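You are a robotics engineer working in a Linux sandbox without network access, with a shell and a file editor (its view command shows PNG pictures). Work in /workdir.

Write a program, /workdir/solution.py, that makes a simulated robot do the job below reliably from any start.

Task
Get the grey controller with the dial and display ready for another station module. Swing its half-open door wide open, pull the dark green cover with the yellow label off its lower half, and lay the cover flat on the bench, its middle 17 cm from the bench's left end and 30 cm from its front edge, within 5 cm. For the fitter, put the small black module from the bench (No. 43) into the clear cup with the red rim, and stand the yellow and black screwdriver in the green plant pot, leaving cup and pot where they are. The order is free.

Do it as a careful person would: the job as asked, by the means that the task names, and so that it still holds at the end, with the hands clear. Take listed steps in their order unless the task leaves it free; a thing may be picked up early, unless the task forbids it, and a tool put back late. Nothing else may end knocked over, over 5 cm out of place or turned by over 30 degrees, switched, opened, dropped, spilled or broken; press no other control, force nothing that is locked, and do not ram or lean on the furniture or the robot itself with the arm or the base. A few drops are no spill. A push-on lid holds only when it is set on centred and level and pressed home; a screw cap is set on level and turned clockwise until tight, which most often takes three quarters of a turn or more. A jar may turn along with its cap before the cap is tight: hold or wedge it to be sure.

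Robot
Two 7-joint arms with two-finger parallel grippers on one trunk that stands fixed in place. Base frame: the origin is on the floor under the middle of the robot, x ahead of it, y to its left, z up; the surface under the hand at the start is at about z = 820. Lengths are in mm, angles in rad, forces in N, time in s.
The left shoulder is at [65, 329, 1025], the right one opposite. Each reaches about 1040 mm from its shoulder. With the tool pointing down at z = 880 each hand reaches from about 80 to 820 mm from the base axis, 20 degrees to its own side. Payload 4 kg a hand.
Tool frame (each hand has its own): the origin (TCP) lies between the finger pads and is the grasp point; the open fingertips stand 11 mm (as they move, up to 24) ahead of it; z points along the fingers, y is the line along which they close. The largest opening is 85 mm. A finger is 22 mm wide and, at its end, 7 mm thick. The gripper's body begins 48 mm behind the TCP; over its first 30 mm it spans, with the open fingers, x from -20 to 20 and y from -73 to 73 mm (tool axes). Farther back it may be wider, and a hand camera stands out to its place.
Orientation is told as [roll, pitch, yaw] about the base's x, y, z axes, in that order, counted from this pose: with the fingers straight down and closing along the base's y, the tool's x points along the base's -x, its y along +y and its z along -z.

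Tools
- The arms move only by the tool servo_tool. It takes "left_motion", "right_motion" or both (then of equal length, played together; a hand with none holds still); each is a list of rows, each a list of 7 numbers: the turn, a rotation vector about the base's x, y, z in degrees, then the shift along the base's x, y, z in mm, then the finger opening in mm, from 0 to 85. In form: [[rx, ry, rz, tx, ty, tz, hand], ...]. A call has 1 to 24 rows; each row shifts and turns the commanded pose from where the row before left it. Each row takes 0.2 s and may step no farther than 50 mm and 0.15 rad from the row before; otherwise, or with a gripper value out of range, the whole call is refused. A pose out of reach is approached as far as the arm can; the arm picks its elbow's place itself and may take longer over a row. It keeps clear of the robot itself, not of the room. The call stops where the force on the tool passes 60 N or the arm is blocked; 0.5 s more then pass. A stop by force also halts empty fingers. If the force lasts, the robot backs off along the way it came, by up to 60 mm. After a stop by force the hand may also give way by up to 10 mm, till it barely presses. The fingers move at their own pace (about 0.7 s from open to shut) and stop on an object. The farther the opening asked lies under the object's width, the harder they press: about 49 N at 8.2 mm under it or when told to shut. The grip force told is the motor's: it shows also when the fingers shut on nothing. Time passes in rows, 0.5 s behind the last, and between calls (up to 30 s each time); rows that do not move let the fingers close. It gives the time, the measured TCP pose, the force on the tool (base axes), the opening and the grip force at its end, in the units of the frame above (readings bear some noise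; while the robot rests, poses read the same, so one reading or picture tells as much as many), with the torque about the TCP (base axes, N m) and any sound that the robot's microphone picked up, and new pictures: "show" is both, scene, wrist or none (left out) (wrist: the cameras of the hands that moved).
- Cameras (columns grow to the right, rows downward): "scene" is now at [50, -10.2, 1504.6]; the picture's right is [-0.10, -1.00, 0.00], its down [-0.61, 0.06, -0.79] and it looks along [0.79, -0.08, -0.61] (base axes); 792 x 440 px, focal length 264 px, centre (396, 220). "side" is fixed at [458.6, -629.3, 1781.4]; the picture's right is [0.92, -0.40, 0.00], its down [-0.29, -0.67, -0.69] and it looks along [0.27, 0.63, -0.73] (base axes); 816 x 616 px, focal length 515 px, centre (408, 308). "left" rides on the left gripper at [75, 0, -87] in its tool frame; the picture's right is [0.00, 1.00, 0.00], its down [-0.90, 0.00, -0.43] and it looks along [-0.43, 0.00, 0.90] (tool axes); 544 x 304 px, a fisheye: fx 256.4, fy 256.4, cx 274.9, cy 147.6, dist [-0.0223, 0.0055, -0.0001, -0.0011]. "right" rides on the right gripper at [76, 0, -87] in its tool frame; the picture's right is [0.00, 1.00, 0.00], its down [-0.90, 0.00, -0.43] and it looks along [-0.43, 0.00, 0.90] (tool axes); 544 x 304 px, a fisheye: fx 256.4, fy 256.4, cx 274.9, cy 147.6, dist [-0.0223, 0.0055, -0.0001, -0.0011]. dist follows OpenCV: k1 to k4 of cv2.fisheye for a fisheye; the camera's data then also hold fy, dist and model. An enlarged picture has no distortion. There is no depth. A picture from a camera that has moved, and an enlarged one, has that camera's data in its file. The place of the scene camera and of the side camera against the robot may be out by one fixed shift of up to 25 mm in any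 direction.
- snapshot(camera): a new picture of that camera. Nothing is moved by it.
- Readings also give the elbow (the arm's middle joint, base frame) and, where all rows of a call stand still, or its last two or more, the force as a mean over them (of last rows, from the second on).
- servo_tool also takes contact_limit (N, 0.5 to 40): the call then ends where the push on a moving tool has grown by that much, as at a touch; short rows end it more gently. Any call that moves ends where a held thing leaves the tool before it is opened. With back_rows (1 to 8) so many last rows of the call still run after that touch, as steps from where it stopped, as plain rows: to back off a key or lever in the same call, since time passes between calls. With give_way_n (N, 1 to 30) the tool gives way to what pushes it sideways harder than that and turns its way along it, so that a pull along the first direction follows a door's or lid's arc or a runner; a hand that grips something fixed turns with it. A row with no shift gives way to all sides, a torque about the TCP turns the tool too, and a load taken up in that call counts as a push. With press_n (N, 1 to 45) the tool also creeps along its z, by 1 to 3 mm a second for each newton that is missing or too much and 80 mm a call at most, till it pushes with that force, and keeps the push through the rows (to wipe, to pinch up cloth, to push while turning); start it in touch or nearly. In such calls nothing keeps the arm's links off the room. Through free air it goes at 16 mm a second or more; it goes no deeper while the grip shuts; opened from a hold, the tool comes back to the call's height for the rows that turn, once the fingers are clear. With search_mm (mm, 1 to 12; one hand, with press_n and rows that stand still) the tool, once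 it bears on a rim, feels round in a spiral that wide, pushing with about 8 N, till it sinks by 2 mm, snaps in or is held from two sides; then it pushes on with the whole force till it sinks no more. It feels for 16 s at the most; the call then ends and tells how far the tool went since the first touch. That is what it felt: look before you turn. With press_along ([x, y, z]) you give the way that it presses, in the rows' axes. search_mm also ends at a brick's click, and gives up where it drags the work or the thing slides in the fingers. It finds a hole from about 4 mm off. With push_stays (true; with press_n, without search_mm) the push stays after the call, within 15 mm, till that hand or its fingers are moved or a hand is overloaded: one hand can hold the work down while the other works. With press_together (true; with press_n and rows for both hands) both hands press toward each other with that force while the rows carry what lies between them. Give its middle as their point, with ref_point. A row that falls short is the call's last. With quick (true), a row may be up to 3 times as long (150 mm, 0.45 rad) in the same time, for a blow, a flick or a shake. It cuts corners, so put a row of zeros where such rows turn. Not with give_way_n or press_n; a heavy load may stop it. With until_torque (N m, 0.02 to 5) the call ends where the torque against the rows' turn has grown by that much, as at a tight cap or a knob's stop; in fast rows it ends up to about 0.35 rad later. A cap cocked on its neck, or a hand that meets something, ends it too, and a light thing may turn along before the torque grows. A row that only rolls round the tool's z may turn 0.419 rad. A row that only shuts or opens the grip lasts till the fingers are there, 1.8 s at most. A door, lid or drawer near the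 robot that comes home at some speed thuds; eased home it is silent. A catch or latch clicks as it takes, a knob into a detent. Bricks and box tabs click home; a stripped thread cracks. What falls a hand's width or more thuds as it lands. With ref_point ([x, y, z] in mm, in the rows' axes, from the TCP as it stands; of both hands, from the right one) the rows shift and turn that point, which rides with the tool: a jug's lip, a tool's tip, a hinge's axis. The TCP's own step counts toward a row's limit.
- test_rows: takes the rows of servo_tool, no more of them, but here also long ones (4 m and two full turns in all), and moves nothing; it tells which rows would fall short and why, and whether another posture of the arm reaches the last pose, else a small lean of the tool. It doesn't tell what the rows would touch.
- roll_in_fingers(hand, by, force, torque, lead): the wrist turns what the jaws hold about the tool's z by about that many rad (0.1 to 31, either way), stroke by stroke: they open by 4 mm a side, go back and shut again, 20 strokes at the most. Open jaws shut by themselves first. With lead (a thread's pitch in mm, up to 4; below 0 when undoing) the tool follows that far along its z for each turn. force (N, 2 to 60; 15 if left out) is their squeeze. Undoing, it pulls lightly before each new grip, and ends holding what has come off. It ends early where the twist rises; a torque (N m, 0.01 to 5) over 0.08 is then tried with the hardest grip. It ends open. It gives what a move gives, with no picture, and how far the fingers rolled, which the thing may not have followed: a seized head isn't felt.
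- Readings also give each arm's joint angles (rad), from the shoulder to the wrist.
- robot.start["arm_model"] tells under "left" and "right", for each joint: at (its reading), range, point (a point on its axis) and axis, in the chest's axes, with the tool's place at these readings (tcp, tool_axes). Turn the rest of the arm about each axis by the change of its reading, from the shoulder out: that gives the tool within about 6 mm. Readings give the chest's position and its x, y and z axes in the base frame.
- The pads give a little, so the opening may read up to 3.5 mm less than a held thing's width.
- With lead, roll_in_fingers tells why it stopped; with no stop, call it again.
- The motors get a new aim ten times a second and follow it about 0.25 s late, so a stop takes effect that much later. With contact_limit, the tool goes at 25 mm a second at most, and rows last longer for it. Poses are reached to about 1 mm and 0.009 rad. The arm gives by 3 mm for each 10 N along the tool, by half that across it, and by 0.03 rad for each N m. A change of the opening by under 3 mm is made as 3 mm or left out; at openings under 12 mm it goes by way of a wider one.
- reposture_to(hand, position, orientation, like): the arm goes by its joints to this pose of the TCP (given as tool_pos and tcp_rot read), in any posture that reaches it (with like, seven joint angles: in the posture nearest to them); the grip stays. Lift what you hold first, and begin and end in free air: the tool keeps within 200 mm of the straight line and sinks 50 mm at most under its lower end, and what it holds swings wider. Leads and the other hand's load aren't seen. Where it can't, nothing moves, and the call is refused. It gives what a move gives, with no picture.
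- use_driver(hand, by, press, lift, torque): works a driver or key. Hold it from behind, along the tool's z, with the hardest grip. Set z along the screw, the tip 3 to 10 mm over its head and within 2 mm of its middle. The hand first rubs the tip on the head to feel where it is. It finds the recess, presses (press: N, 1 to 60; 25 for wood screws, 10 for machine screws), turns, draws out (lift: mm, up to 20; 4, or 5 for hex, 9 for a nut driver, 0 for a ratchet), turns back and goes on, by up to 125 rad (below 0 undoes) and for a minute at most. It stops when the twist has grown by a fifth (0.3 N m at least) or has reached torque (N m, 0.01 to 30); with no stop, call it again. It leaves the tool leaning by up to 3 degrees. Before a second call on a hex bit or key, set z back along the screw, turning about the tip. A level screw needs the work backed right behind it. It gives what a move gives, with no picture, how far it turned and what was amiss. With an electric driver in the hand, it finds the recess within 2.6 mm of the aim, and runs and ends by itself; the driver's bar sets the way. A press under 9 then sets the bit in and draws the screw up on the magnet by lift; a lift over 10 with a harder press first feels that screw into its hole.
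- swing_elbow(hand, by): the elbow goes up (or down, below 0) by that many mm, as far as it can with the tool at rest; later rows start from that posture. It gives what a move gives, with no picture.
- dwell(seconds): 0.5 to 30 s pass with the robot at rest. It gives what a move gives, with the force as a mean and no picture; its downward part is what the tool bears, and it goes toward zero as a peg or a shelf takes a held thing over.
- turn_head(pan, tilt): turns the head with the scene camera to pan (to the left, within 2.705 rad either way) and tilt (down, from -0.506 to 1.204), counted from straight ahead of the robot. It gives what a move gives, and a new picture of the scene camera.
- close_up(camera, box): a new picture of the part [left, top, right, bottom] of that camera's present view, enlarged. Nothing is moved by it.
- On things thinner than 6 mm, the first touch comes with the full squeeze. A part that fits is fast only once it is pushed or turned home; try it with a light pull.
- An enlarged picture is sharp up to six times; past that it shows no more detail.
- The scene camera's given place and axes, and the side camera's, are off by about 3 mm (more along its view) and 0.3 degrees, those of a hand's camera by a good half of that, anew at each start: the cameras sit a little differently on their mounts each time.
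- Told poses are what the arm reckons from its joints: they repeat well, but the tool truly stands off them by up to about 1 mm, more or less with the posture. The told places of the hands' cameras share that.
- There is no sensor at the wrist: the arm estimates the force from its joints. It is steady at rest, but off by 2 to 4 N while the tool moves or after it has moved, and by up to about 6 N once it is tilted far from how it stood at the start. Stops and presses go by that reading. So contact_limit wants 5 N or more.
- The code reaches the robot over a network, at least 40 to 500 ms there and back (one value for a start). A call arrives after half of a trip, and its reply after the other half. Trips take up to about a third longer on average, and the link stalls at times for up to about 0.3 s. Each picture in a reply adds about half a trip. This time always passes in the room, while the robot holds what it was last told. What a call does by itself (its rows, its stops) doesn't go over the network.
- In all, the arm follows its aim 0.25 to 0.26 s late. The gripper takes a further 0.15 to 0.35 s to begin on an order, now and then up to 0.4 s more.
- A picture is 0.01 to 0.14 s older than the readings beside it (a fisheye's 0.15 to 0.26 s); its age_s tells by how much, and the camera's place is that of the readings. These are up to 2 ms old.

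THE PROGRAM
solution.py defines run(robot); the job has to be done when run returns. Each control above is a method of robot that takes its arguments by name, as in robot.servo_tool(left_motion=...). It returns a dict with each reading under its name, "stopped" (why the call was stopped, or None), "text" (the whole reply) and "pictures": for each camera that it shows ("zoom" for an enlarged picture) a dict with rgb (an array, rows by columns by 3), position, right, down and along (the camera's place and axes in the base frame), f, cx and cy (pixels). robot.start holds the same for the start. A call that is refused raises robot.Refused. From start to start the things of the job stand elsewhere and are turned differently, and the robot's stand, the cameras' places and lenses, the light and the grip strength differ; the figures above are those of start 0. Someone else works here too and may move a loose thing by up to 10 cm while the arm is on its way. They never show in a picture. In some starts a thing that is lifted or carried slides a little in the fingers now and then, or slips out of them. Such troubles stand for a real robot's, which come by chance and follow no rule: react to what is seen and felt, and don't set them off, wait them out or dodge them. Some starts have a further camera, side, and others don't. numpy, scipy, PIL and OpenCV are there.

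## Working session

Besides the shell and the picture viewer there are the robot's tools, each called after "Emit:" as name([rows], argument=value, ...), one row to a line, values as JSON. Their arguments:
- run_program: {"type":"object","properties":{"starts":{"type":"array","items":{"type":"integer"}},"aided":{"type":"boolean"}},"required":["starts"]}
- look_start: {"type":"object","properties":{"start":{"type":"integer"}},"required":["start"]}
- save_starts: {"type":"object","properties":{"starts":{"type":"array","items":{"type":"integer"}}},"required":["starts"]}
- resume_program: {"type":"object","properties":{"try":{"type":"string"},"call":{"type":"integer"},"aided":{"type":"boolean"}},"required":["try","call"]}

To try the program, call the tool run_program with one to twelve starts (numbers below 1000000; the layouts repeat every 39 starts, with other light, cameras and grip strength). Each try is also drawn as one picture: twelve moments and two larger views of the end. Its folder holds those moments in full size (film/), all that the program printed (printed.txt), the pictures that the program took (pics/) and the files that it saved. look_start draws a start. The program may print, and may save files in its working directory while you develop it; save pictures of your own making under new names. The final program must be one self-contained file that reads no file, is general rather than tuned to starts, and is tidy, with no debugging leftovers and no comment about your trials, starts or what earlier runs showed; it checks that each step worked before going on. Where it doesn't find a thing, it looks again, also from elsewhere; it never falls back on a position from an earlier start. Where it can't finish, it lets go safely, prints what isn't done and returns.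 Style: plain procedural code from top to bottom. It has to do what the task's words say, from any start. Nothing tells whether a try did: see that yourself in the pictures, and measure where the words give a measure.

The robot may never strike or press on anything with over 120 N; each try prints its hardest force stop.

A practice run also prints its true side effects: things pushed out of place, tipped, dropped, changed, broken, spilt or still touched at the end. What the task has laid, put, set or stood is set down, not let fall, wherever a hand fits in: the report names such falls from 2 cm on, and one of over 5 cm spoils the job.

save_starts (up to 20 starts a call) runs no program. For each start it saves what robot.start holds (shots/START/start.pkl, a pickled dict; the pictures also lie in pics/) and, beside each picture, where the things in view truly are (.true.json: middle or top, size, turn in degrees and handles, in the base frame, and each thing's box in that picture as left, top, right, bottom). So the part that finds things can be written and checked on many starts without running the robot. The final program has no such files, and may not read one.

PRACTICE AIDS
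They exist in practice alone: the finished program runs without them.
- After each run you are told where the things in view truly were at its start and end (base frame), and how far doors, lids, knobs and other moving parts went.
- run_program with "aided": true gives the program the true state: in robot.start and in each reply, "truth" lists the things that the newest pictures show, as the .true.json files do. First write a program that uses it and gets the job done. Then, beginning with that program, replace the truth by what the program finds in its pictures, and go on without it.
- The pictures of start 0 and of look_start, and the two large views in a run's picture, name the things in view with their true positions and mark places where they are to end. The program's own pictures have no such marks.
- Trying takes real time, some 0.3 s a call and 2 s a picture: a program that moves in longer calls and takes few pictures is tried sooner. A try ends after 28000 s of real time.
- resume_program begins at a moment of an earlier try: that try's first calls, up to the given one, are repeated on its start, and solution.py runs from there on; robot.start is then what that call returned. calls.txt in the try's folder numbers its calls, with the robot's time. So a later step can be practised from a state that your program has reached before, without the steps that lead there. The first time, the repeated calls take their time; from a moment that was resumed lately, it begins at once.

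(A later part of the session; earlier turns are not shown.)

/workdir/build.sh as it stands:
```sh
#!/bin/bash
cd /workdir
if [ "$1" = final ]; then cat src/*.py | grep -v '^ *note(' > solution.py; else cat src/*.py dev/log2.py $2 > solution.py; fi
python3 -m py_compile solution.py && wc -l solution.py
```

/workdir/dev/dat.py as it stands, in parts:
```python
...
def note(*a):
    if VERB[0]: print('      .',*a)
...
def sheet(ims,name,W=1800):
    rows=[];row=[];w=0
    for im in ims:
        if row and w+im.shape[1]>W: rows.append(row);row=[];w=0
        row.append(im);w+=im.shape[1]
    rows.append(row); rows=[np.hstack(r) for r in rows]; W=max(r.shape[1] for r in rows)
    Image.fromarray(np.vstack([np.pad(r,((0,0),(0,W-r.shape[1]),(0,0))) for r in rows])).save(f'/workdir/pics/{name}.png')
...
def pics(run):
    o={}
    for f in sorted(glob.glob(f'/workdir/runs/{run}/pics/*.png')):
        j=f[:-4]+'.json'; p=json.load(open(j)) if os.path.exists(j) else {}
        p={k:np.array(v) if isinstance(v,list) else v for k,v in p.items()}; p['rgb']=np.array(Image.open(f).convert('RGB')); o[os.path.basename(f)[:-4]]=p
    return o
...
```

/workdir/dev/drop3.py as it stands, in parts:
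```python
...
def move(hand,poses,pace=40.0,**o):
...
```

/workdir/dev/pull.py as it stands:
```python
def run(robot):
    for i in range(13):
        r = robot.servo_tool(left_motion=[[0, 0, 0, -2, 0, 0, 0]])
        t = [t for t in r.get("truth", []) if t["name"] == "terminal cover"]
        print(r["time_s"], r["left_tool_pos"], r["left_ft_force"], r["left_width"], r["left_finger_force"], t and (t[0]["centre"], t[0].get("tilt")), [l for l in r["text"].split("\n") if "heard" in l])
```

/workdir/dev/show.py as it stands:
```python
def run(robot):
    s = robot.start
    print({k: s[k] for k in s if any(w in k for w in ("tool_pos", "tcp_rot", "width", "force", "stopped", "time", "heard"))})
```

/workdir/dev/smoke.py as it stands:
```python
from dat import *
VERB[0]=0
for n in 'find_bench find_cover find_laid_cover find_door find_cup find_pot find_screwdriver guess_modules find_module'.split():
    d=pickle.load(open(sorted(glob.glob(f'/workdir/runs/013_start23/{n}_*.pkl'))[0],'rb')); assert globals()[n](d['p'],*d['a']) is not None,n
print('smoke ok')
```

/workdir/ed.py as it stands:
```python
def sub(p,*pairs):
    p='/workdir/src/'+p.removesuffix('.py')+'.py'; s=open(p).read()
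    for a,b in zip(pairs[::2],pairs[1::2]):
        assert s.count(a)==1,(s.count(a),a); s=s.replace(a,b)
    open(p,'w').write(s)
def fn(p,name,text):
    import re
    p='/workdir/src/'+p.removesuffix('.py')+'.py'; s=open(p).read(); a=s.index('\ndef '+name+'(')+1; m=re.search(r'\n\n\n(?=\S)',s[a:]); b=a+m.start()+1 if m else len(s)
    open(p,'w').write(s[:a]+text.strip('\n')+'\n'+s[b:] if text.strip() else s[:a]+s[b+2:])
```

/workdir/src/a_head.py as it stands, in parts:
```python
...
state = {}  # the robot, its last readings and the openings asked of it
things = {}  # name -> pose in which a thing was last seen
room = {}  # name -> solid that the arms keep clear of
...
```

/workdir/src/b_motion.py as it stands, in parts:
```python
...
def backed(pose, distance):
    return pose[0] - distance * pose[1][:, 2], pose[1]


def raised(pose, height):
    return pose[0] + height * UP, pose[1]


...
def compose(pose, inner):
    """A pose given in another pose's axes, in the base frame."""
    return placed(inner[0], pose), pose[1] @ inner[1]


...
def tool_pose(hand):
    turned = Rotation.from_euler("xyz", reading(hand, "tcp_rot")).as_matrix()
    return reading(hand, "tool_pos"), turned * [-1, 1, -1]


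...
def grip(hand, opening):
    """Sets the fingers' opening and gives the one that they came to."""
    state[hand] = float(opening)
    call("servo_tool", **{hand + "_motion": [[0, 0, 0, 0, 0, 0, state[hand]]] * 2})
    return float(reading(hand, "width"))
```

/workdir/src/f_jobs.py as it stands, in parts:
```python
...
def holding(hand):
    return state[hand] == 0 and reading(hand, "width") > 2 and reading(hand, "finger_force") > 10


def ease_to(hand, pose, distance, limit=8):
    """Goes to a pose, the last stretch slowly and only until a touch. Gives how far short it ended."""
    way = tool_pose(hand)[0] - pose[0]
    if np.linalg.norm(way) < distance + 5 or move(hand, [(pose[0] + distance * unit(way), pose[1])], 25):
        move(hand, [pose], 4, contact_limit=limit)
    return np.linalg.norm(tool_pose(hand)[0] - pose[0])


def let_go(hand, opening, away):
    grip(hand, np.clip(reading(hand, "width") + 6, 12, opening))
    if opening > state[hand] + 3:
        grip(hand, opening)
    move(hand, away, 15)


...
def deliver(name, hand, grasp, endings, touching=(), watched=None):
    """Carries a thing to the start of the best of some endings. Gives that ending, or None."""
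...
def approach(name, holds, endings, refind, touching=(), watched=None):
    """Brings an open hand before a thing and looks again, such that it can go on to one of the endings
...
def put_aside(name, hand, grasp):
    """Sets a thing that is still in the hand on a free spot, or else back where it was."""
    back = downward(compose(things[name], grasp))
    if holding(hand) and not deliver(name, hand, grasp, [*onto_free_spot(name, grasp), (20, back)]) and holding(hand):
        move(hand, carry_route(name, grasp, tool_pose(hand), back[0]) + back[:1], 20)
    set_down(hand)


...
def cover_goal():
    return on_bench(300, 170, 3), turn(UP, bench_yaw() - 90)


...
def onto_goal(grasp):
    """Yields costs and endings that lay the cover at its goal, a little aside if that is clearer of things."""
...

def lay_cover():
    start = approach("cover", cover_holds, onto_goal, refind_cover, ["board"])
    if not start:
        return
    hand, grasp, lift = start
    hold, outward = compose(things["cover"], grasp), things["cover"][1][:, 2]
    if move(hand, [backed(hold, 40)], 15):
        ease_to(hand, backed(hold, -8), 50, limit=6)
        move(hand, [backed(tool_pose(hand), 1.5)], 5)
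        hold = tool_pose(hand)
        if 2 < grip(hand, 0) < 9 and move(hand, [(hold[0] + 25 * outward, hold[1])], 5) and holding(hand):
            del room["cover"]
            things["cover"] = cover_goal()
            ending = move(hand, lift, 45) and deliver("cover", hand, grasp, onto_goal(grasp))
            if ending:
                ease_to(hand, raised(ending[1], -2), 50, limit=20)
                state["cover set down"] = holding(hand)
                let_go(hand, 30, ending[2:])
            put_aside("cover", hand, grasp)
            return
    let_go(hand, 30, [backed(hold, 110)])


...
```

Emit:
resume_program(try="029_start25", call=102, aided=true)

```text
start 25: the program ran to its end; ended at 280 s after 13 calls; force stops 0; side effects: terminal cover is still touched; picture: runs/030_start25/film.png
truly, at the start (base frame, mm): controller door middle [825.0, 249.0, 1277.0], turned to 80.0 degrees (shut 0.0, open 165.0); terminal cover middle [974.0, 70.0, 1224.0], turned -90.0 degrees; bench top top [665.0, -380.0, 820.0], turned -90.0 degrees; station module middle [713.0, 175.0, 837.0], turned -82.0 degrees; catch cup middle [591.0, 22.0, 868.0], turned 68.0 degrees; flat screwdriver middle [378.0, 90.0, 835.0], turned -127.0 degrees; plastic plant pot middle [579.0, -351.0, 880.0], turned -39.0 degrees; sponge middle [430.0, -500.0, 836.0]; door latch middle [703.0, 234.0, 1258.0], turned to 0.0 degrees (shut 90.0, open 0.0)
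truly, at the end (base frame, mm): controller door middle [938.0, 407.0, 1277.0], turned to 159.8 degrees (shut 0.0, open 165.0); terminal cover middle [923.0, 69.0, 1222.0], turned -90.0 degrees; bench top top [665.0, -380.0, 820.0], turned -90.0 degrees; station module middle [589.0, 27.0, 841.0], turned 174.0 degrees; catch cup middle [591.0, 25.0, 868.0], turned 68.0 degrees; flat screwdriver middle [613.0, -330.0, 927.0], turned -154.0 degrees; plastic plant pot middle [579.0, -351.0, 880.0], turned -39.0 degrees; controller start button middle [978.0, 86.0, 1324.0], slid to -0.0 (shut 0.0, open 2.0); next button middle [978.0, 110.0, 1324.0], slid to -0.0 (shut 0.0, open 2.0); plus button middle [978.0, 135.0, 1324.0], slid to -0.0 (shut 0.0, open 2.0); controller dial middle [974.0, 20.0, 1334.0], turned to 0.0 degrees (shut 0.0, open 315.0); minus button middle [978.0, 159.0, 1324.0], slid to -0.0 (shut 0.0, open 2.0); sensor cord middle [1031.0, -113.0, 1197.0]; drip timer door middle [979.0, -136.0, 1007.0], turned to 0.0 degrees (shut 0.0, open 115.0); receiver antenna middle [1034.0, -105.0, 1399.0], turned to 0.0 degrees (shut 0.0, open 90.0); power switch middle [1004.0, 86.0, 876.0], turned to -11.0 degrees (shut -11.0, open 11.0)
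truly, parts that move: controller door turns from 0 (shut) to 165 (open) degrees: 80 at the start, 80 to 159.8 on the way, 159.8 at the end; door latch turns from 90 (shut) to 0 (open) degrees: 0 at the start, 0 to 0 on the way, 0 at the end; drip timer door turns from 0 (shut) to 115 (open) degrees: 0 at the start, 0 to 0 on the way, 0 at the end; station one bleed lever turns from 0 (shut) to 90 (open) degrees: 0 at the start, 0 to 0 on the way, 0 at the end; controller dial turns from 0 (shut) to 315 (open) degrees: 0 at the start, 0 to 0 on the way, 0 at the end; controller start button slides from 0 (shut) to 2 (open) mm: -0 at the start, -0 to -0 on the way, -0 at the end; next button slides from 0 (shut) to 2 (open) mm: -0 at the start, -0 to -0 on the way, -0 at the end; plus button slides from 0 (shut) to 2 (open) mm: -0 at the start, -0 to -0 on the way, -0 at the end
264.9 [927.9, 71.1, 1198.0] [0.1, -0.8, 0.7] 5.6 43.7 ([947.0, 69.0, 1220.0], 88) []
266.0 [925.9, 70.2, 1198.0] [-0.3, -1.9, 0.9] 5.6 43.9 ([945.0, 68.0, 1220.0], 88) []
267.4 [924.0, 70.8, 1198.0] [-0.4, -0.9, 0.2] 5.6 43.8 ([943.0, 69.0, 1220.0], 88) []
268.5 [921.9, 70.8, 1198.7] [1.0, -0.8, 0.4] 5.6 44.2 ([941.0, 69.0, 1221.0], 88) []
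269.7 [920.0, 70.8, 1198.3] [-0.4, -1.1, 0.2] 5.6 44.4 ([939.0, 69.0, 1221.0], 88) []
270.8 [917.8, 70.0, 1198.3] [0.2, -1.0, 1.0] 5.6 44.3 ([937.0, 68.0, 1221.0], 88) []
271.9 [915.7, 70.9, 1198.1] [0.3, -1.0, 0.0] 5.6 43.7 ([935.0, 69.0, 1221.0], 88) []
273.1 [913.8, 69.9, 1197.9] [0.1, -0.9, 0.0] 5.6 44.3 ([933.0, 68.0, 1220.0], 88) []
274.2 [911.9, 70.7, 1198.0] [-0.4, -2.1, 0.5] 5.6 43.9 ([931.0, 69.0, 1220.0], 88) []
275.5 [909.8, 70.8, 1197.9] [0.8, -0.9, 0.9] 5.6 44.1 ([929.0, 69.0, 1221.0], 88) []
277.4 [908.0, 70.6, 1199.2] [-0.3, -1.7, 0.3] 5.6 43.8 ([927.0, 69.0, 1221.0], 88) []
278.6 [905.7, 69.9, 1198.9] [0.1, -0.5, 1.2] 5.6 43.7 ([925.0, 68.0, 1221.0], 88) []
279.7 [903.9, 70.6, 1199.2] [0.2, -0.9, 0.1] 5.6 43.9 ([923.0, 69.0, 1222.0], 88) []
```

```bash
cd /workdir; ./build.sh final
```

```text
1378 solution.py
```

```bash
cd /workdir; for r in 012_start16 012_start19 013_start23 013_start22 013_start24; do echo "-- $r"; sed -n '/== lay_cover$/,/INHAND cover/p' runs/$r/printed.txt | grep -A12 'SEEN cover' | grep -v choose | cut -c1-105 | head -11; done
```

```text
-- 012_start16
  SEEN cover [ 871.4  -30.5 1226.2] ERR [-2.6 -0.5  2.2]
  [101] 212.6 servo r p[822.0, -31.5, 1201.9] w29.9 g0.0 F[1.2, -0.6, 1.6]   
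  [102] 215.4 servo r p[856.2, -30.5, 1201.8] w29.9 g0.1 F[0.4, 0.4, 1.4]  stopped in row 10 (right hand)
  [103] 216.1 servo r p[854.9, -30.3, 1202.1] w29.9 g0.1 F[2.2, 1.4, 1.5]   
  [104] 217.7 servo r p[854.7, -27.7, 1202.1] w5.5 g47.2 F[3.3, 4.6, 2.0]   
  T terminal cover [853.0, -36.0, 1222.0] -83.0 88 
  [105] 219.3 servo r p[832.5, -33.6, 1200.9] w6.9 g48.4 F[9.5, 0.7, 1.0]   ['heard: pop']
  T terminal cover [482.0, 116.0, 1049.0] -90.0 19 
  [106] 222.8 servo r p[463.4, 119.4, 1079.2] w5.5 g47.6 F[0.0, 1.7, 1.0]   
  INHAND cover [18.  3. 30.]
-- 012_start19
  SEEN cover [ 868.   -31.9 1231.1] ERR [-6.  -1.9  7.1]
  [96] 217.9 servo r p[788.1, -31.6, 1206.2] w30.4 g0.1 F[0.3, -0.4, -3.5]   
  [97] snapshot right
  [98] close_up right
  SEEN cover [ 868.1  -31.3 1230.8] ERR [-5.9 -1.3  6.8]
  [99] 219.5 servo r p[818.6, -31.5, 1206.4] w30.4 g0.2 F[-0.4, -0.3, -3.4]   
  [100] 222.1 servo r p[856.5, -31.5, 1206.9] w30.4 g0.0 F[-0.1, -1.3, -2.5]   
  [101] 222.9 servo r p[855.6, -31.1, 1206.6] w30.4 g0.1 F[0.6, -1.1, -2.6]   
  [102] 224.5 servo r p[855.1, -28.6, 1206.6] w5.5 g38.8 F[2.6, 1.6, -2.4]   
  T terminal cover [854.0, -36.0, 1220.0] -85.0 84 
  [103] 226.1 servo r p[832.9, -34.3, 1205.8] w6.2 g39.8 F[6.7, -1.2, -1.9]   ['heard: pop']
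-- 013_start23
  SEEN cover [ 873.3  -79.9 1223.7] ERR [-0.7  0.1 -0.3]
  [98] 252.4 servo r p[824.3, -80.0, 1198.5] w30.0 g0.1 F[-2.4, -2.1, 3.9]   
  [99] 255.5 servo r p[856.3, -79.4, 1199.1] w30.0 g0.1 F[-2.8, -1.1, 4.6]  stopped in row 10 (right hand
  [100] 256.6 servo r p[855.0, -80.5, 1199.8] w30.0 g0.1 F[-1.9, -0.3, 4.3]   
  [101] 258.5 servo r p[854.9, -78.7, 1200.3] w5.5 g46.6 F[-0.4, 1.0, 2.3]   
  T terminal cover [853.0, -85.0, 1222.0] -83.0 88 
  [102] 260.4 servo r p[832.9, -83.9, 1198.0] w6.7 g48.2 F[7.0, -0.5, 2.8]   ['heard: pop']
  T terminal cover [487.0, 67.0, 1056.0] -90.0 7 
  [103] 264.1 servo r p[463.8, 68.8, 1078.9] w5.5 g47.6 F[1.3, -3.1, 2.0]   
  INHAND cover [23.  1. 23.]
-- 013_start22
  SEEN cover [ 872.6  -25.8 1222.9] ERR [-1.4  4.2 -1.1]
  [119] 282.0 servo r p[823.3, -25.2, 1199.4] w29.9 g0.1 F[-1.0, 2.0, 4.5]   
  [120] 284.9 servo r p[855.6, -26.1, 1196.9] w29.9 g0.0 F[-1.4, -0.5, 5.0]  stopped in row 10 (right han
  [121] 285.7 servo r p[854.8, -26.0, 1198.1] w29.9 g0.0 F[-1.1, 0.7, 4.0]   
  [122] 287.4 servo r p[854.9, -27.0, 1198.4] w5.5 g45.0 F[-0.8, -1.9, 2.7]   
  T terminal cover [849.0, -28.0, 1224.0] -90.0 90 
  [123] 290.0 servo r p[830.5, -25.1, 1198.3] w5.5 g45.0 F[-0.6, -0.3, 4.2]   ['heard: pop']
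  T terminal cover [493.0, 116.0, 1061.0] -89.0 2 
  [124] 293.5 servo r p[468.0, 118.6, 1080.3] w5.5 g44.9 F[0.1, -0.9, 1.8]   
  INHAND cover [25.  3. 19.]
-- 013_start24
  SEEN cover [ 923.2   22.1 1223.8] ERR [-0.8  2.1 -0.2]
  [102] 269.0 servo l p[873.6, 22.9, 1199.7] w30.1 g0.1 F[-1.8, -1.7, 0.6]   
  [103] 272.2 servo l p[906.1, 20.4, 1199.7] w30.1 g0.0 F[-1.1, -0.6, 1.1]  stopped in row 10 (left hand)
  [104] 273.3 servo l p[905.4, 22.6, 1199.4] w30.1 g0.1 F[-1.0, 0.1, 1.6]   
  [105] 275.3 servo l p[905.3, 22.6, 1199.5] w5.6 g46.8 F[-1.2, -0.7, 1.4]   
  T terminal cover [898.0, 19.0, 1224.0] -90.0 90 
  [106] 277.2 servo l p[880.0, 22.0, 1199.7] w5.6 g47.6 F[-1.4, -0.7, 0.3]   ['heard: pop']
  T terminal cover [543.0, 168.0, 1060.0] -90.0 0 
  [107] 280.9 servo l p[518.9, 170.0, 1079.2] w5.6 g47.3 F[2.3, 0.1, 0.6]   
  INHAND cover [24.  2. 19.]
```

```bash
cd /workdir/dev; python3 -W ignore -c "
from dat import *
P=pics('026_start223'); ims=[]
for k in ('122_right','123_zoom','112_zoom','139_zoom'):
    im=P[k]['rgb']; ims.append(cv2.resize(im,(im.shape[1]*420//im.shape[0],420),interpolation=cv2.INTER_CUBIC))
sheet(ims,'v1',1550)
"
```

```text
(no output)
```

View /workdir/pics/v1.png

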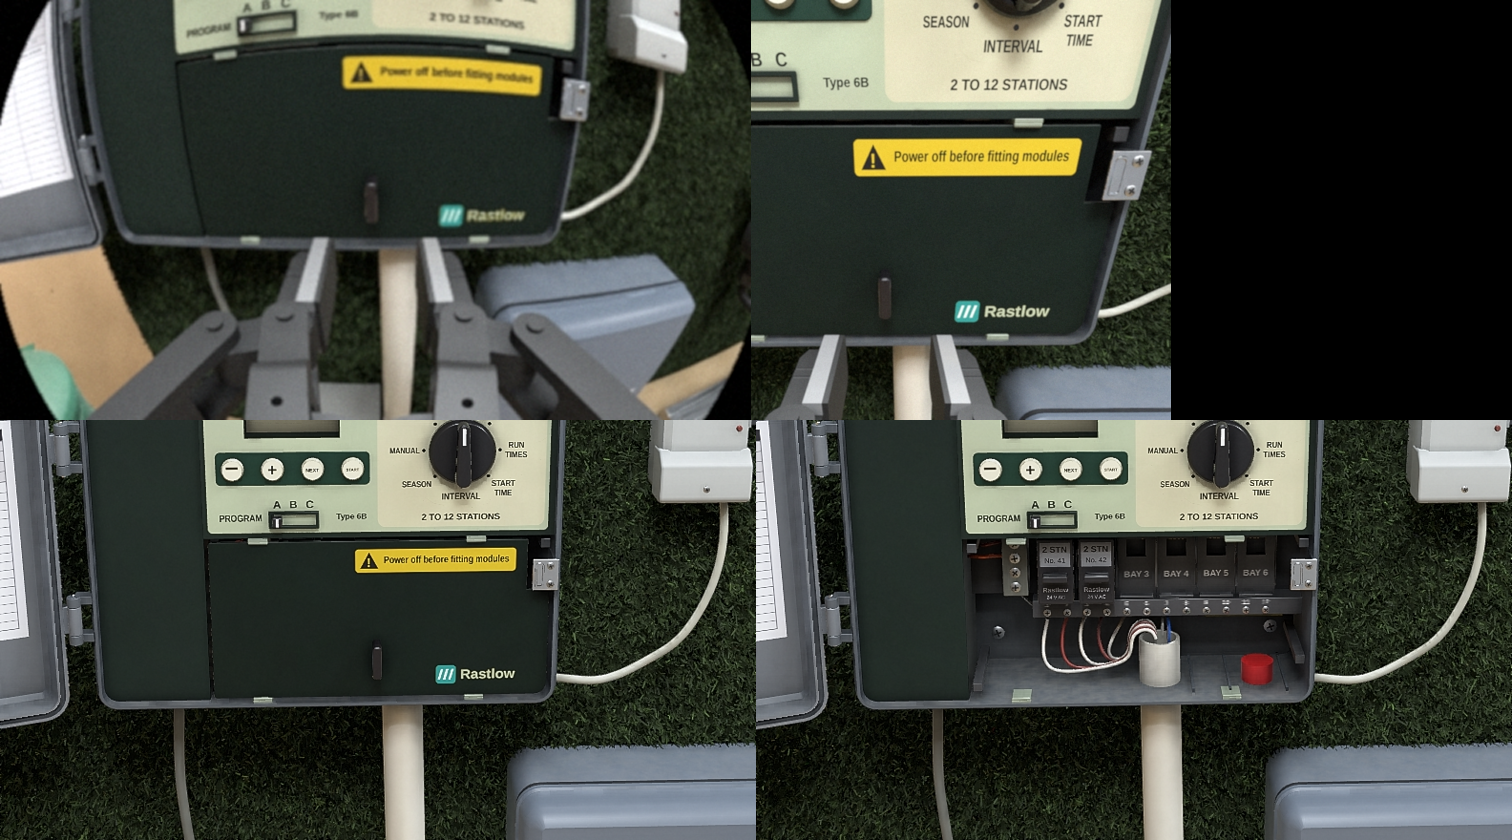

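```bash
cd /workdir; cp dev/show.py solution.py
```

```text
(no output)
```

Emit:
resume_program(try="026_start223", call=104)

```text
start 223: the program ran to its end; ended at 243 s after 0 calls; force stops 0; side effects: terminal cover was dropped, not set down; terminal cover was let fall 39 cm into its place; picture: runs/031_start223/film.png
truly, at the start (base frame, mm): controller door middle [725.0, 149.0, 1277.0], turned to 80.0 degrees (shut 0.0, open 165.0); terminal cover middle [874.0, -30.0, 1224.0], turned -90.0 degrees; bench top top [565.0, -480.0, 820.0], turned -90.0 degrees; station module middle [613.0, 75.0, 837.0], turned -82.0 degrees; catch cup middle [645.0, -82.0, 868.0], turned -8.0 degrees; flat screwdriver middle [389.0, 167.0, 835.0], turned 86.0 degrees; plastic plant pot middle [472.0, -487.0, 880.0], turned -86.0 degrees; door latch middle [603.0, 134.0, 1258.0], turned to 0.0 degrees (shut 90.0, open 0.0); block battery middle [616.0, -249.0, 828.0], turned -70.0 degrees; sponge middle [330.0, -600.0, 836.0]
truly, at the end (base frame, mm): controller door middle [839.0, 307.0, 1277.0], turned to 160.1 degrees (shut 0.0, open 165.0); terminal cover middle [809.0, -81.0, 829.0], turned -36.0 degrees; bench top top [565.0, -480.0, 820.0], turned -90.0 degrees; station module middle [647.0, -87.0, 841.0], turned 10.0 degrees; catch cup middle [645.0, -84.0, 868.0], turned -8.0 degrees; flat screwdriver middle [507.0, -468.0, 927.0], turned -142.0 degrees; plastic plant pot middle [472.0, -487.0, 880.0], turned -86.0 degrees; field wire middle [904.0, 0.0, 1192.0]; field wire middle [908.0, -6.0, 1193.0]; field wire middle [913.0, -13.0, 1194.0]; field wire middle [917.0, -19.0, 1196.0]; field wire middle [921.0, -23.0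, 1196.0]; station module middle [903.0, -4.0, 1251.0], turned -90.0 degrees; station module middle [903.0, 22.0, 1251.0], turned -90.0 degrees; red conduit cap middle [905.0, -109.0, 1177.0], turned -90.0 degrees; program slider middle [876.0, 33.0, 1291.0], slid to 0.0 (shut 0.0, open 20.0)
truly, parts that move: controller door turns from 0 (shut) to 165 (open) degrees: 80 at the start, 80 to 160.1 on the way, 160.1 at the end; door latch turns from 90 (shut) to 0 (open) degrees: 0 at the start, 0 to 0 on the way, 0 at the end; drip timer door turns from 0 (shut) to 115 (open) degrees: 0 at the start, 0 to 0 on the way, -0 at the end; controller dial turns from 0 (shut) to 315 (open) degrees: 0 at the start, 0 to 0 on the way, 0 at the end; rain bypass switch slides from 0 (shut) to 13 (open) mm: -0 at the start, -0 to -0 on the way, -0 at the end; station one bleed lever turns from 0 (shut) to 90 (open) degrees: 0 at the start, 0 to 0 on the way, 0 at the end; receiver antenna turns from 0 (shut) to 90 (open) degrees: 0 at the start, 0 to 0 on the way, 0 at the end; rain sensor test pin slides from 0 (shut) to 4 (open) mm: -0 at the start, -0 to -0 on the way, -0 at the end
{'stopped': 'stopped in row 6 (right hand): the held thing left the tool; the commanded pose is now the measured one', 'time_s': 242.6, 'left_tool_pos': [213.2, 786.9, 1142.7], 'left_tcp_rot': [0.001, 0.145, -1.895], 'left_ft_force': [0.3, -0.2, 1.0], 'left_width': 0.0, 'left_finger_force': 20.4, 'right_tool_pos': [829.6, -28.2, 1202.9], 'right_tcp_rot': [1.946, 1.57, -1.197], 'right_ft_force': [1.8, 0.4, 1.8], 'right_width': 0.0, 'right_finger_force': 28.9, 'heard': 'pop, thud', 'stopped in row 6 (right hand)': 'the held thing left the tool; the commanded pose is now the measured one'}
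```

```bash
cd /workdir; cat > /tmp/e3.py <<'E'
from ed import *
sub('f_jobs.py',
'''def lay_cover():
''','''def pull_off(hand, hold):
    """Feels for the cover's face, grips its fin and pulls it free. Tells whether the hand has it."""
    ease_to(hand, backed(hold, -8), 50, limit=6)
    move(hand, [backed(tool_pose(hand), 1.5)], 5)
    before = tool_pose(hand)[0]
    if not 2 < grip(hand, 0) < 9:
        return False
    place, axes = tool_pose(hand)
    centred = 2 * place - before  # the arm's aim follows to where the fin has drawn the hand
    clear_of_catch = centred + things["cover"][1] @ [-8, -1, 25]
    return move(hand, [(centred, axes), (clear_of_catch, axes)], 5) and holding(hand)


def lay_cover():
''')
fn('f_jobs.py','lay_cover','''def lay_cover():
    start = approach("cover", cover_holds, onto_goal, refind_cover, ["board"])
    if not start:
        return
    hand, grasp, lift = start
    hold = compose(things["cover"], grasp)
    if not (move(hand, [backed(hold, 40)], 15) and pull_off(hand, hold)):
        let_go(hand, 30, [backed(hold, 110)])
        return
    del room["cover"]
    things["cover"] = cover_goal()
    ending = move(hand, lift, 45) and deliver("cover", hand, grasp, onto_goal(grasp))
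    if ending:
        ease_to(hand, raised(ending[1], -2), 50, limit=20)
        state["cover set down"] = holding(hand)
        let_go(hand, 30, ending[2:])
    put_aside("cover", hand, grasp)
''')
E
PYTHONPATH=/workdir python3 /tmp/e3.py; ./build.sh final; sed -n '/^def pull_off/,/^STEPS/p' src/f_jobs.py
```

```text
1387 solution.py
def pull_off(hand, hold):
    """Feels for the cover's face, grips its fin and pulls it free. Tells whether the hand has it."""
    ease_to(hand, backed(hold, -8), 50, limit=6)
    move(hand, [backed(tool_pose(hand), 1.5)], 5)
    before = tool_pose(hand)[0]
    if not 2 < grip(hand, 0) < 9:
        return False
    place, axes = tool_pose(hand)
    centred = 2 * place - before  # the arm's aim follows to where the fin has drawn the hand
    clear_of_catch = centred + things["cover"][1] @ [-8, -1, 25]
    return move(hand, [(centred, axes), (clear_of_catch, axes)], 5) and holding(hand)


def lay_cover():
    start = approach("cover", cover_holds, onto_goal, refind_cover, ["board"])
    if not start:
        return
    hand, grasp, lift = start
    hold = compose(things["cover"], grasp)
    if not (move(hand, [backed(hold, 40)], 15) and pull_off(hand, hold)):
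        let_go(hand, 30, [backed(hold, 110)])
        return
    del room["cover"]
    things["cover"] = cover_goal()
    ending = move(hand, lift, 45) and deliver("cover", hand, grasp, onto_goal(grasp))
    if ending:
        ease_to(hand, raised(ending[1], -2), 50, limit=20)
        state["cover set down"] = holding(hand)
        let_go(hand, 30, ending[2:])
    put_aside("cover", hand, grasp)


# ---------------------------------------------------------------- the job

STEPS = {
```

```bash
cd /workdir; sed -i 's/left/right/g' dev/pull.py; cp dev/pull.py solution.py
```

```text
(no output)
```

Emit:
resume_program(try="026_start223", call=103, aided=true)

```text
start 223: the program ran to its end; ended at 252 s after 13 calls; force stops 0; side effects: terminal cover is still touched; picture: runs/032_start223/film.png
truly, at the start (base frame, mm): controller door middle [725.0, 149.0, 1277.0], turned to 80.0 degrees (shut 0.0, open 165.0); terminal cover middle [874.0, -30.0, 1224.0], turned -90.0 degrees; bench top top [565.0, -480.0, 820.0], turned -90.0 degrees; station module middle [613.0, 75.0, 837.0], turned -82.0 degrees; catch cup middle [645.0, -82.0, 868.0], turned -8.0 degrees; flat screwdriver middle [389.0, 167.0, 835.0], turned 86.0 degrees; plastic plant pot middle [472.0, -487.0, 880.0], turned -86.0 degrees; door latch middle [603.0, 134.0, 1258.0], turned to 0.0 degrees (shut 90.0, open 0.0); block battery middle [616.0, -249.0, 828.0], turned -70.0 degrees; sponge middle [330.0, -600.0, 836.0]
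truly, at the end (base frame, mm): controller door middle [839.0, 307.0, 1277.0], turned to 160.1 degrees (shut 0.0, open 165.0); terminal cover middle [847.0, -30.0, 1224.0], turned -90.0 degrees; bench top top [565.0, -480.0, 820.0], turned -90.0 degrees; station module middle [647.0, -87.0, 841.0], turned 10.0 degrees; catch cup middle [645.0, -84.0, 868.0], turned -8.0 degrees; flat screwdriver middle [507.0, -468.0, 927.0], turned -142.0 degrees; plastic plant pot middle [472.0, -487.0, 880.0], turned -86.0 degrees; program slider middle [876.0, 33.0, 1291.0], slid to 0.0 (shut 0.0, open 20.0); controller start button middle [878.0, -14.0, 1324.0], slid to -0.0 (shut 0.0, open 2.0); next button middle [878.0, 10.0, 1324.0], slid to -0.0 (shut 0.0, open 2.0); plus button middle [878.0, 35.0, 1324.0], slid to -0.0 (shut 0.0, open 2.0); controller dial middle [874.0, -80.0, 1334.0], turned to 0.0 degrees (shut 0.0, open 315.0); minus button middle [878.0, 59.0, 1324.0], slid to -0.0 (shut 0.0, open 2.0); sensor cord middle [931.0, -213.0, 1197.0]; receiver antenna middle [934.0, -205.0, 1399.0], turned to 0.0 degrees (shut 0.0, open 90.0); drip timer door middle [879.0, -236.0, 1007.0], turned to 0.0 degrees (shut 0.0, open 115.0)
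truly, parts that move: controller door turns from 0 (shut) to 165 (open) degrees: 80 at the start, 80 to 160.1 on the way, 160.1 at the end; door latch turns from 90 (shut) to 0 (open) degrees: 0 at the start, 0 to 0 on the way, 0 at the end; drip timer door turns from 0 (shut) to 115 (open) degrees: 0 at the start, 0 to 0 on the way, 0 at the end; controller dial turns from 0 (shut) to 315 (open) degrees: 0 at the start, 0 to 0 on the way, 0 at the end; rain bypass switch slides from 0 (shut) to 13 (open) mm: -0 at the start, -0 to -0 on the way, -0 at the end; station one bleed lever turns from 0 (shut) to 90 (open) degrees: 0 at the start, 0 to 0 on the way, 0 at the end; receiver antenna turns from 0 (shut) to 90 (open) degrees: 0 at the start, 0 to 0 on the way, 0 at the end; rain sensor test pin slides from 0 (shut) to 4 (open) mm: -0 at the start, -0 to -0 on the way, -0 at the end
241.4 [854.8, -27.7, 1202.0] [6.5, 2.0, -0.6] 5.7 38.6 ([874.0, -30.0, 1224.0], 90) []
242.3 [854.8, -27.8, 1202.0] [12.4, 4.2, 0.0] 5.7 38.3 ([874.0, -30.0, 1224.0], 90) []
243.1 [854.8, -27.8, 1202.0] [17.0, 5.1, 0.4] 5.7 37.6 ([874.0, -30.0, 1224.0], 90) []
244.1 [846.5, -27.4, 1201.3] [3.5, 2.1, -0.1] 5.7 38.1 ([866.0, -30.0, 1223.0], 90) ['heard: pop']
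244.9 [844.7, -27.3, 1200.9] [3.5, 0.3, 0.3] 5.7 38.4 ([864.0, -30.0, 1223.0], 90) []
245.8 [842.8, -26.7, 1200.8] [3.0, 0.1, 0.4] 5.7 37.7 ([862.0, -29.0, 1223.0], 90) []
246.6 [840.4, -27.4, 1201.2] [3.0, -0.1, 0.5] 5.7 37.9 ([859.0, -30.0, 1223.0], 90) []
247.4 [839.3, -27.2, 1201.1] [3.9, -0.4, -0.8] 5.7 38.1 ([858.0, -30.0, 1223.0], 90) []
248.3 [836.7, -27.1, 1201.3] [2.3, -1.0, -0.7] 5.7 37.9 ([856.0, -30.0, 1223.0], 90) []
249.1 [834.7, -27.8, 1201.5] [3.2, 0.5, 0.1] 5.7 38.2 ([853.0, -30.0, 1224.0], 90) []
249.9 [832.6, -27.2, 1201.2] [4.0, 1.1, 0.8] 5.7 38.2 ([851.0, -30.0, 1223.0], 90) []
250.9 [831.0, -27.3, 1201.3] [4.0, -0.5, 0.8] 5.7 38.1 ([850.0, -30.0, 1223.0], 90) []
251.8 [828.4, -26.9, 1201.7] [3.7, -0.4, 0.1] 5.7 37.6 ([847.0, -30.0, 1224.0], 90) []
```

```bash
cd /workdir; ./build.sh final
```

```text
1387 solution.py
```

```bash
cd /workdir
./build.sh dev; cd dev; OMP_NUM_THREADS=1 timeout 350 python3 -W ignore smoke.py 2>&1 | tail -2
```

```text
1444 solution.py
smoke ok
```

Emit:
run_program(starts=[16,19,23], aided=true)

```text
start 16: the program ran to its end; ended at 267 s after 130 calls; force stops 0; side effects: none; picture: runs/033_start16/film.png
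truly, at the start (base frame, mm): controller door middle [725.0, 149.0, 1277.0], turned to 80.0 degrees (shut 0.0, open 165.0); terminal cover middle [874.0, -30.0, 1224.0], turned -90.0 degrees; bench top top [565.0, -480.0, 820.0], turned -90.0 degrees; station module middle [613.0, 75.0, 837.0], turned -82.0 degrees; catch cup middle [658.0, -90.0, 868.0], turned 139.0 degrees; flat screwdriver middle [266.0, -146.0, 835.0], turned 107.0 degrees; plastic plant pot middle [456.0, -204.0, 880.0], turned -40.0 degrees; door latch middle [603.0, 134.0, 1258.0], turned to 0.0 degrees (shut 90.0, open 0.0); block battery middle [616.0, -249.0, 828.0], turned -70.0 degrees; sponge middle [330.0, -600.0, 836.0]
truly, at the end (base frame, mm): controller door middle [839.0, 307.0, 1277.0], turned to 160.1 degrees (shut 0.0, open 165.0); terminal cover middle [485.0, 116.0, 829.0], turned -90.0 degrees; bench top top [565.0, -480.0, 820.0], turned -90.0 degrees; station module middle [663.0, -91.0, 841.0], turned 119.0 degrees; catch cup middle [660.0, -90.0, 868.0], turned 139.0 degrees; flat screwdriver middle [439.0, -239.0, 926.0], turned 61.0 degrees; plastic plant pot middle [456.0, -204.0, 880.0], turned -40.0 degrees; insulating tape middle [300.0, -800.0, 829.0], turned -90.0 degrees; sponge middle [330.0, -600.0, 836.0]; cross screwdriver middle [270.0, -1050.0, 835.0], turned -90.0 degrees; barbed elbow middle [487.0, -902.0, 831.0], turned -90.0 degrees; pipe offcut middle [500.0, -760.0, 828.0], turned -60.0 degrees; barbed tee middle [487.0, -968.0, 831.0], turned -90.0 degrees
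truly, parts that move: controller door turns from 0 (shut) to 165 (open) degrees: 80 at the start, 80 to 160.1 on the way, 160.1 at the end; door latch turns from 90 (shut) to 0 (open) degrees: 0 at the start, 0 to 0 on the way, 0 at the end; drip timer door turns from 0 (shut) to 115 (open) degrees: 0 at the start, 0 to 0 on the way, 0 at the end; rain bypass switch slides from 0 (shut) to 13 (open) mm: -0 at the start, -0 to -0 on the way, -0 at the end; controller dial turns from 0 (shut) to 315 (open) degrees: 0 at the start, 0 to 0 on the way, 0 at the end; station one bleed lever turns from 0 (shut) to 90 (open) degrees: 0 at the start, 0 to 0 on the way, 0 at the end; receiver antenna turns from 0 (shut) to 90 (open) degrees: 0 at the start, 0 to 0 on the way, 0 at the end; controller start button slides from 0 (shut) to 2 (open) mm: -0 at the start, -0 to -0 on the way, -0 at the end

start 19: the program ran to its end; ended at 277 s after 126 calls; force stops 0; side effects: none; picture: runs/033_start19/film.png
truly, at the start (base frame, mm): controller door middle [725.0, 149.0, 1277.0], turned to 80.0 degrees (shut 0.0, open 165.0); terminal cover middle [874.0, -30.0, 1224.0], turned -90.0 degrees; bench top top [565.0, -480.0, 820.0], turned -90.0 degrees; station module middle [613.0, 75.0, 837.0], turned -82.0 degrees; catch cup middle [694.0, -43.0, 868.0], turned 7.0 degrees; flat screwdriver middle [256.0, 167.0, 835.0], turned 127.0 degrees; plastic plant pot middle [452.0, -254.0, 880.0], turned -45.0 degrees; door latch middle [603.0, 134.0, 1258.0], turned to 0.0 degrees (shut 90.0, open 0.0); block battery middle [616.0, -249.0, 828.0], turned -70.0 degrees; sponge middle [330.0, -600.0, 836.0]
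truly, at the end (base frame, mm): controller door middle [838.0, 307.0, 1277.0], turned to 159.6 degrees (shut 0.0, open 165.0); terminal cover middle [484.0, 113.0, 829.0], turned -90.0 degrees; bench top top [565.0, -480.0, 820.0], turned -90.0 degrees; station module middle [698.0, -50.0, 841.0], turned -16.0 degrees; catch cup middle [699.0, -46.0, 868.0], turned 6.0 degrees; flat screwdriver middle [484.0, -239.0, 923.0], turned -148.0 degrees; plastic plant pot middle [451.0, -254.0, 880.0], turned -46.0 degrees; insulating tape middle [300.0, -800.0, 829.0], turned -90.0 degrees; sponge middle [330.0, -600.0, 836.0]; cross screwdriver middle [270.0, -1050.0, 835.0], turned -90.0 degrees; barbed elbow middle [487.0, -902.0, 831.0], turned -90.0 degrees; pipe offcut middle [500.0, -760.0, 828.0], turned -60.0 degrees; barbed tee middle [487.0, -968.0, 831.0], turned -90.0 degrees
truly, parts that move: controller door turns from 0 (shut) to 165 (open) degrees: 80 at the start, 80 to 159.6 on the way, 159.6 at the end; door latch turns from 90 (shut) to 0 (open) degrees: 0 at the start, 0 to 0 on the way, 0 at the end; drip timer door turns from 0 (shut) to 115 (open) degrees: 0 at the start, 0 to 0 on the way, 0 at the end; controller dial turns from 0 (shut) to 315 (open) degrees: 0 at the start, 0 to 0 on the way, 0 at the end; station one bleed lever turns from 0 (shut) to 90 (open) degrees: 0 at the start, 0 to 0 on the way, 0 at the end; receiver antenna turns from 0 (shut) to 90 (open) degrees: 0 at the start, 0 to 0 on the way, 0 at the end; controller start button slides from 0 (shut) to 2 (open) mm: -0 at the start, -0 to -0 on the way, -0 at the end; next button slides from 0 (shut) to 2 (open) mm: -0 at the start, -0 to -0 on the way, -0 at the end

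start 23: the program ran to its end; ended at 308 s after 126 calls; force stops 0; side effects: none; picture: runs/033_start23/film.png
truly, at the start (base frame, mm): controller door middle [725.0, 99.0, 1277.0], turned to 80.0 degrees (shut 0.0, open 165.0); terminal cover middle [874.0, -80.0, 1224.0], turned -90.0 degrees; bench top top [565.0, -530.0, 820.0], turned -90.0 degrees; station module middle [613.0, 25.0, 837.0], turned -82.0 degrees; catch cup middle [590.0, -148.0, 868.0], turned -132.0 degrees; flat screwdriver middle [347.0, -159.0, 835.0], turned 113.0 degrees; plastic plant pot middle [577.0, -461.0, 880.0], turned -156.0 degrees; door latch middle [603.0, 84.0, 1258.0], turned to 0.0 degrees (shut 90.0, open 0.0); block battery middle [616.0, -299.0, 828.0], turned -70.0 degrees; sponge middle [330.0, -650.0, 836.0]
truly, at the end (base frame, mm): controller door middle [841.0, 257.0, 1277.0], turned to 160.8 degrees (shut 0.0, open 165.0); terminal cover middle [490.0, 64.0, 829.0], turned -90.0 degrees; bench top top [565.0, -530.0, 820.0], turned -90.0 degrees; station module middle [596.0, -153.0, 841.0], turned 0.0 degrees; catch cup middle [594.0, -150.0, 868.0], turned -132.0 degrees; flat screwdriver middle [578.0, -500.0, 926.0], turned 91.0 degrees; plastic plant pot middle [577.0, -461.0, 880.0], turned -156.0 degrees; insulating tape middle [300.0, -850.0, 829.0], turned -90.0 degrees; sponge middle [330.0, -650.0, 836.0]; pipe offcut middle [500.0, -810.0, 828.0], turned -60.0 degrees; cross screwdriver middle [270.0, -1100.0, 835.0], turned -90.0 degrees; barbed elbow middle [487.0, -952.0, 831.0], turned -90.0 degrees
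truly, parts that move: controller door turns from 0 (shut) to 165 (open) degrees: 80 at the start, 80 to 160.8 on the way, 160.8 at the end; door latch turns from 90 (shut) to 0 (open) degrees: 0 at the start, 0 to 0 on the way, 0 at the end; drip timer door turns from 0 (shut) to 115 (open) degrees: 0 at the start, 0 to 0 on the way, 0 at the end; controller dial turns from 0 (shut) to 315 (open) degrees: 0 at the start, 0 to 0 on the way, 0 at the end; station one bleed lever turns from 0 (shut) to 90 (open) degrees: 0 at the start, 0 to 0 on the way, 0 at the end; controller start button slides from 0 (shut) to 2 (open) mm: -0 at the start, -0 to -0 on the way, -0 at the end; receiver antenna turns from 0 (shut) to 90 (open) degrees: 0 at the start, 0 to 0 on the way, 0 at the end; next button slides from 0 (shut) to 2 (open) mm: -0 at the start, -0 to -0 on the way, -0 at the end
```

```bash
cd /workdir; ./build.sh final; grep -H "last look" runs/033_*/printed.txt; for r in runs/033_*; do echo "-- $r"; sed -n '/== lay_cover$/,/INHAND cover/p' $r/printed.txt | grep -v choose | cut -c1-105 | tail -7; done
```

```text
1387 solution.py
runs/033_start16/printed.txt:  . last look [-0.69  1.03  0.  ]
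runs/033_start19/printed.txt:  . last look [ 0.09 -0.52  0.  ]
runs/033_start23/printed.txt:  . last look [ 0.15 -0.04  0.  ]
-- runs/033_start16
  [106] 218.0 servo r p[855.0, -29.3, 1202.8] w29.9 g0.1 F[2.5, 1.6, 1.8]   
  [107] 219.6 servo r p[855.2, -27.7, 1203.0] w5.5 g46.9 F[2.7, 3.7, 2.0]   
  T terminal cover [849.0, -23.0, 1219.0] -90.0 88 
  [108] 221.6 servo r p[829.5, -19.8, 1201.7] w5.5 g47.8 F[2.2, 0.9, 1.1]   ['heard: pop']
  T terminal cover [485.0, 116.0, 1057.0] -90.0 7 
  [109] 225.2 servo r p[467.7, 118.2, 1079.0] w5.5 g47.1 F[0.1, 2.4, 0.5]   
  INHAND cover [17.  2. 22.]
-- runs/033_start19
  [101] 228.5 servo r p[854.7, -29.6, 1205.9] w30.4 g0.0 F[0.3, 0.4, -3.1]   
  [102] 230.1 servo r p[854.5, -27.3, 1204.8] w5.5 g38.6 F[0.5, 1.5, -2.8]   
  T terminal cover [848.0, -23.0, 1222.0] -90.0 90 
  [103] 232.1 servo r p[828.8, -19.9, 1202.6] w5.5 g39.1 F[0.4, -0.5, -2.4]   ['heard: pop']
  T terminal cover [485.0, 112.0, 1059.0] -90.0 1 
  [104] 236.3 servo r p[465.9, 115.6, 1078.5] w5.5 g39.0 F[-1.2, 1.4, -1.3]   
  INHAND cover [19.  4. 20.]
-- runs/033_start23
  [104] 260.0 servo r p[855.2, -79.6, 1199.4] w30.0 g0.0 F[-0.9, -1.1, 2.7]   
  [105] 262.1 servo r p[854.8, -78.7, 1200.1] w5.5 g47.0 F[0.9, 2.4, 3.5]   
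  T terminal cover [848.0, -73.0, 1223.0] -90.0 90 
  [106] 264.4 servo r p[829.4, -71.2, 1199.4] w5.5 g47.3 F[0.3, -1.3, 3.4]   ['heard: pop']
  T terminal cover [489.0, 64.0, 1061.0] -90.0 1 
  [107] 268.9 servo r p[466.3, 65.3, 1079.1] w5.5 g46.6 F[-0.2, 0.2, 0.9]   
  INHAND cover [23.  1. 18.]
```

```bash
cd /workdir; ./build.sh final; cp solution.py dev/final_v4.py; grep -c "note(" solution.py
```

```text
1387 solution.py
0
```

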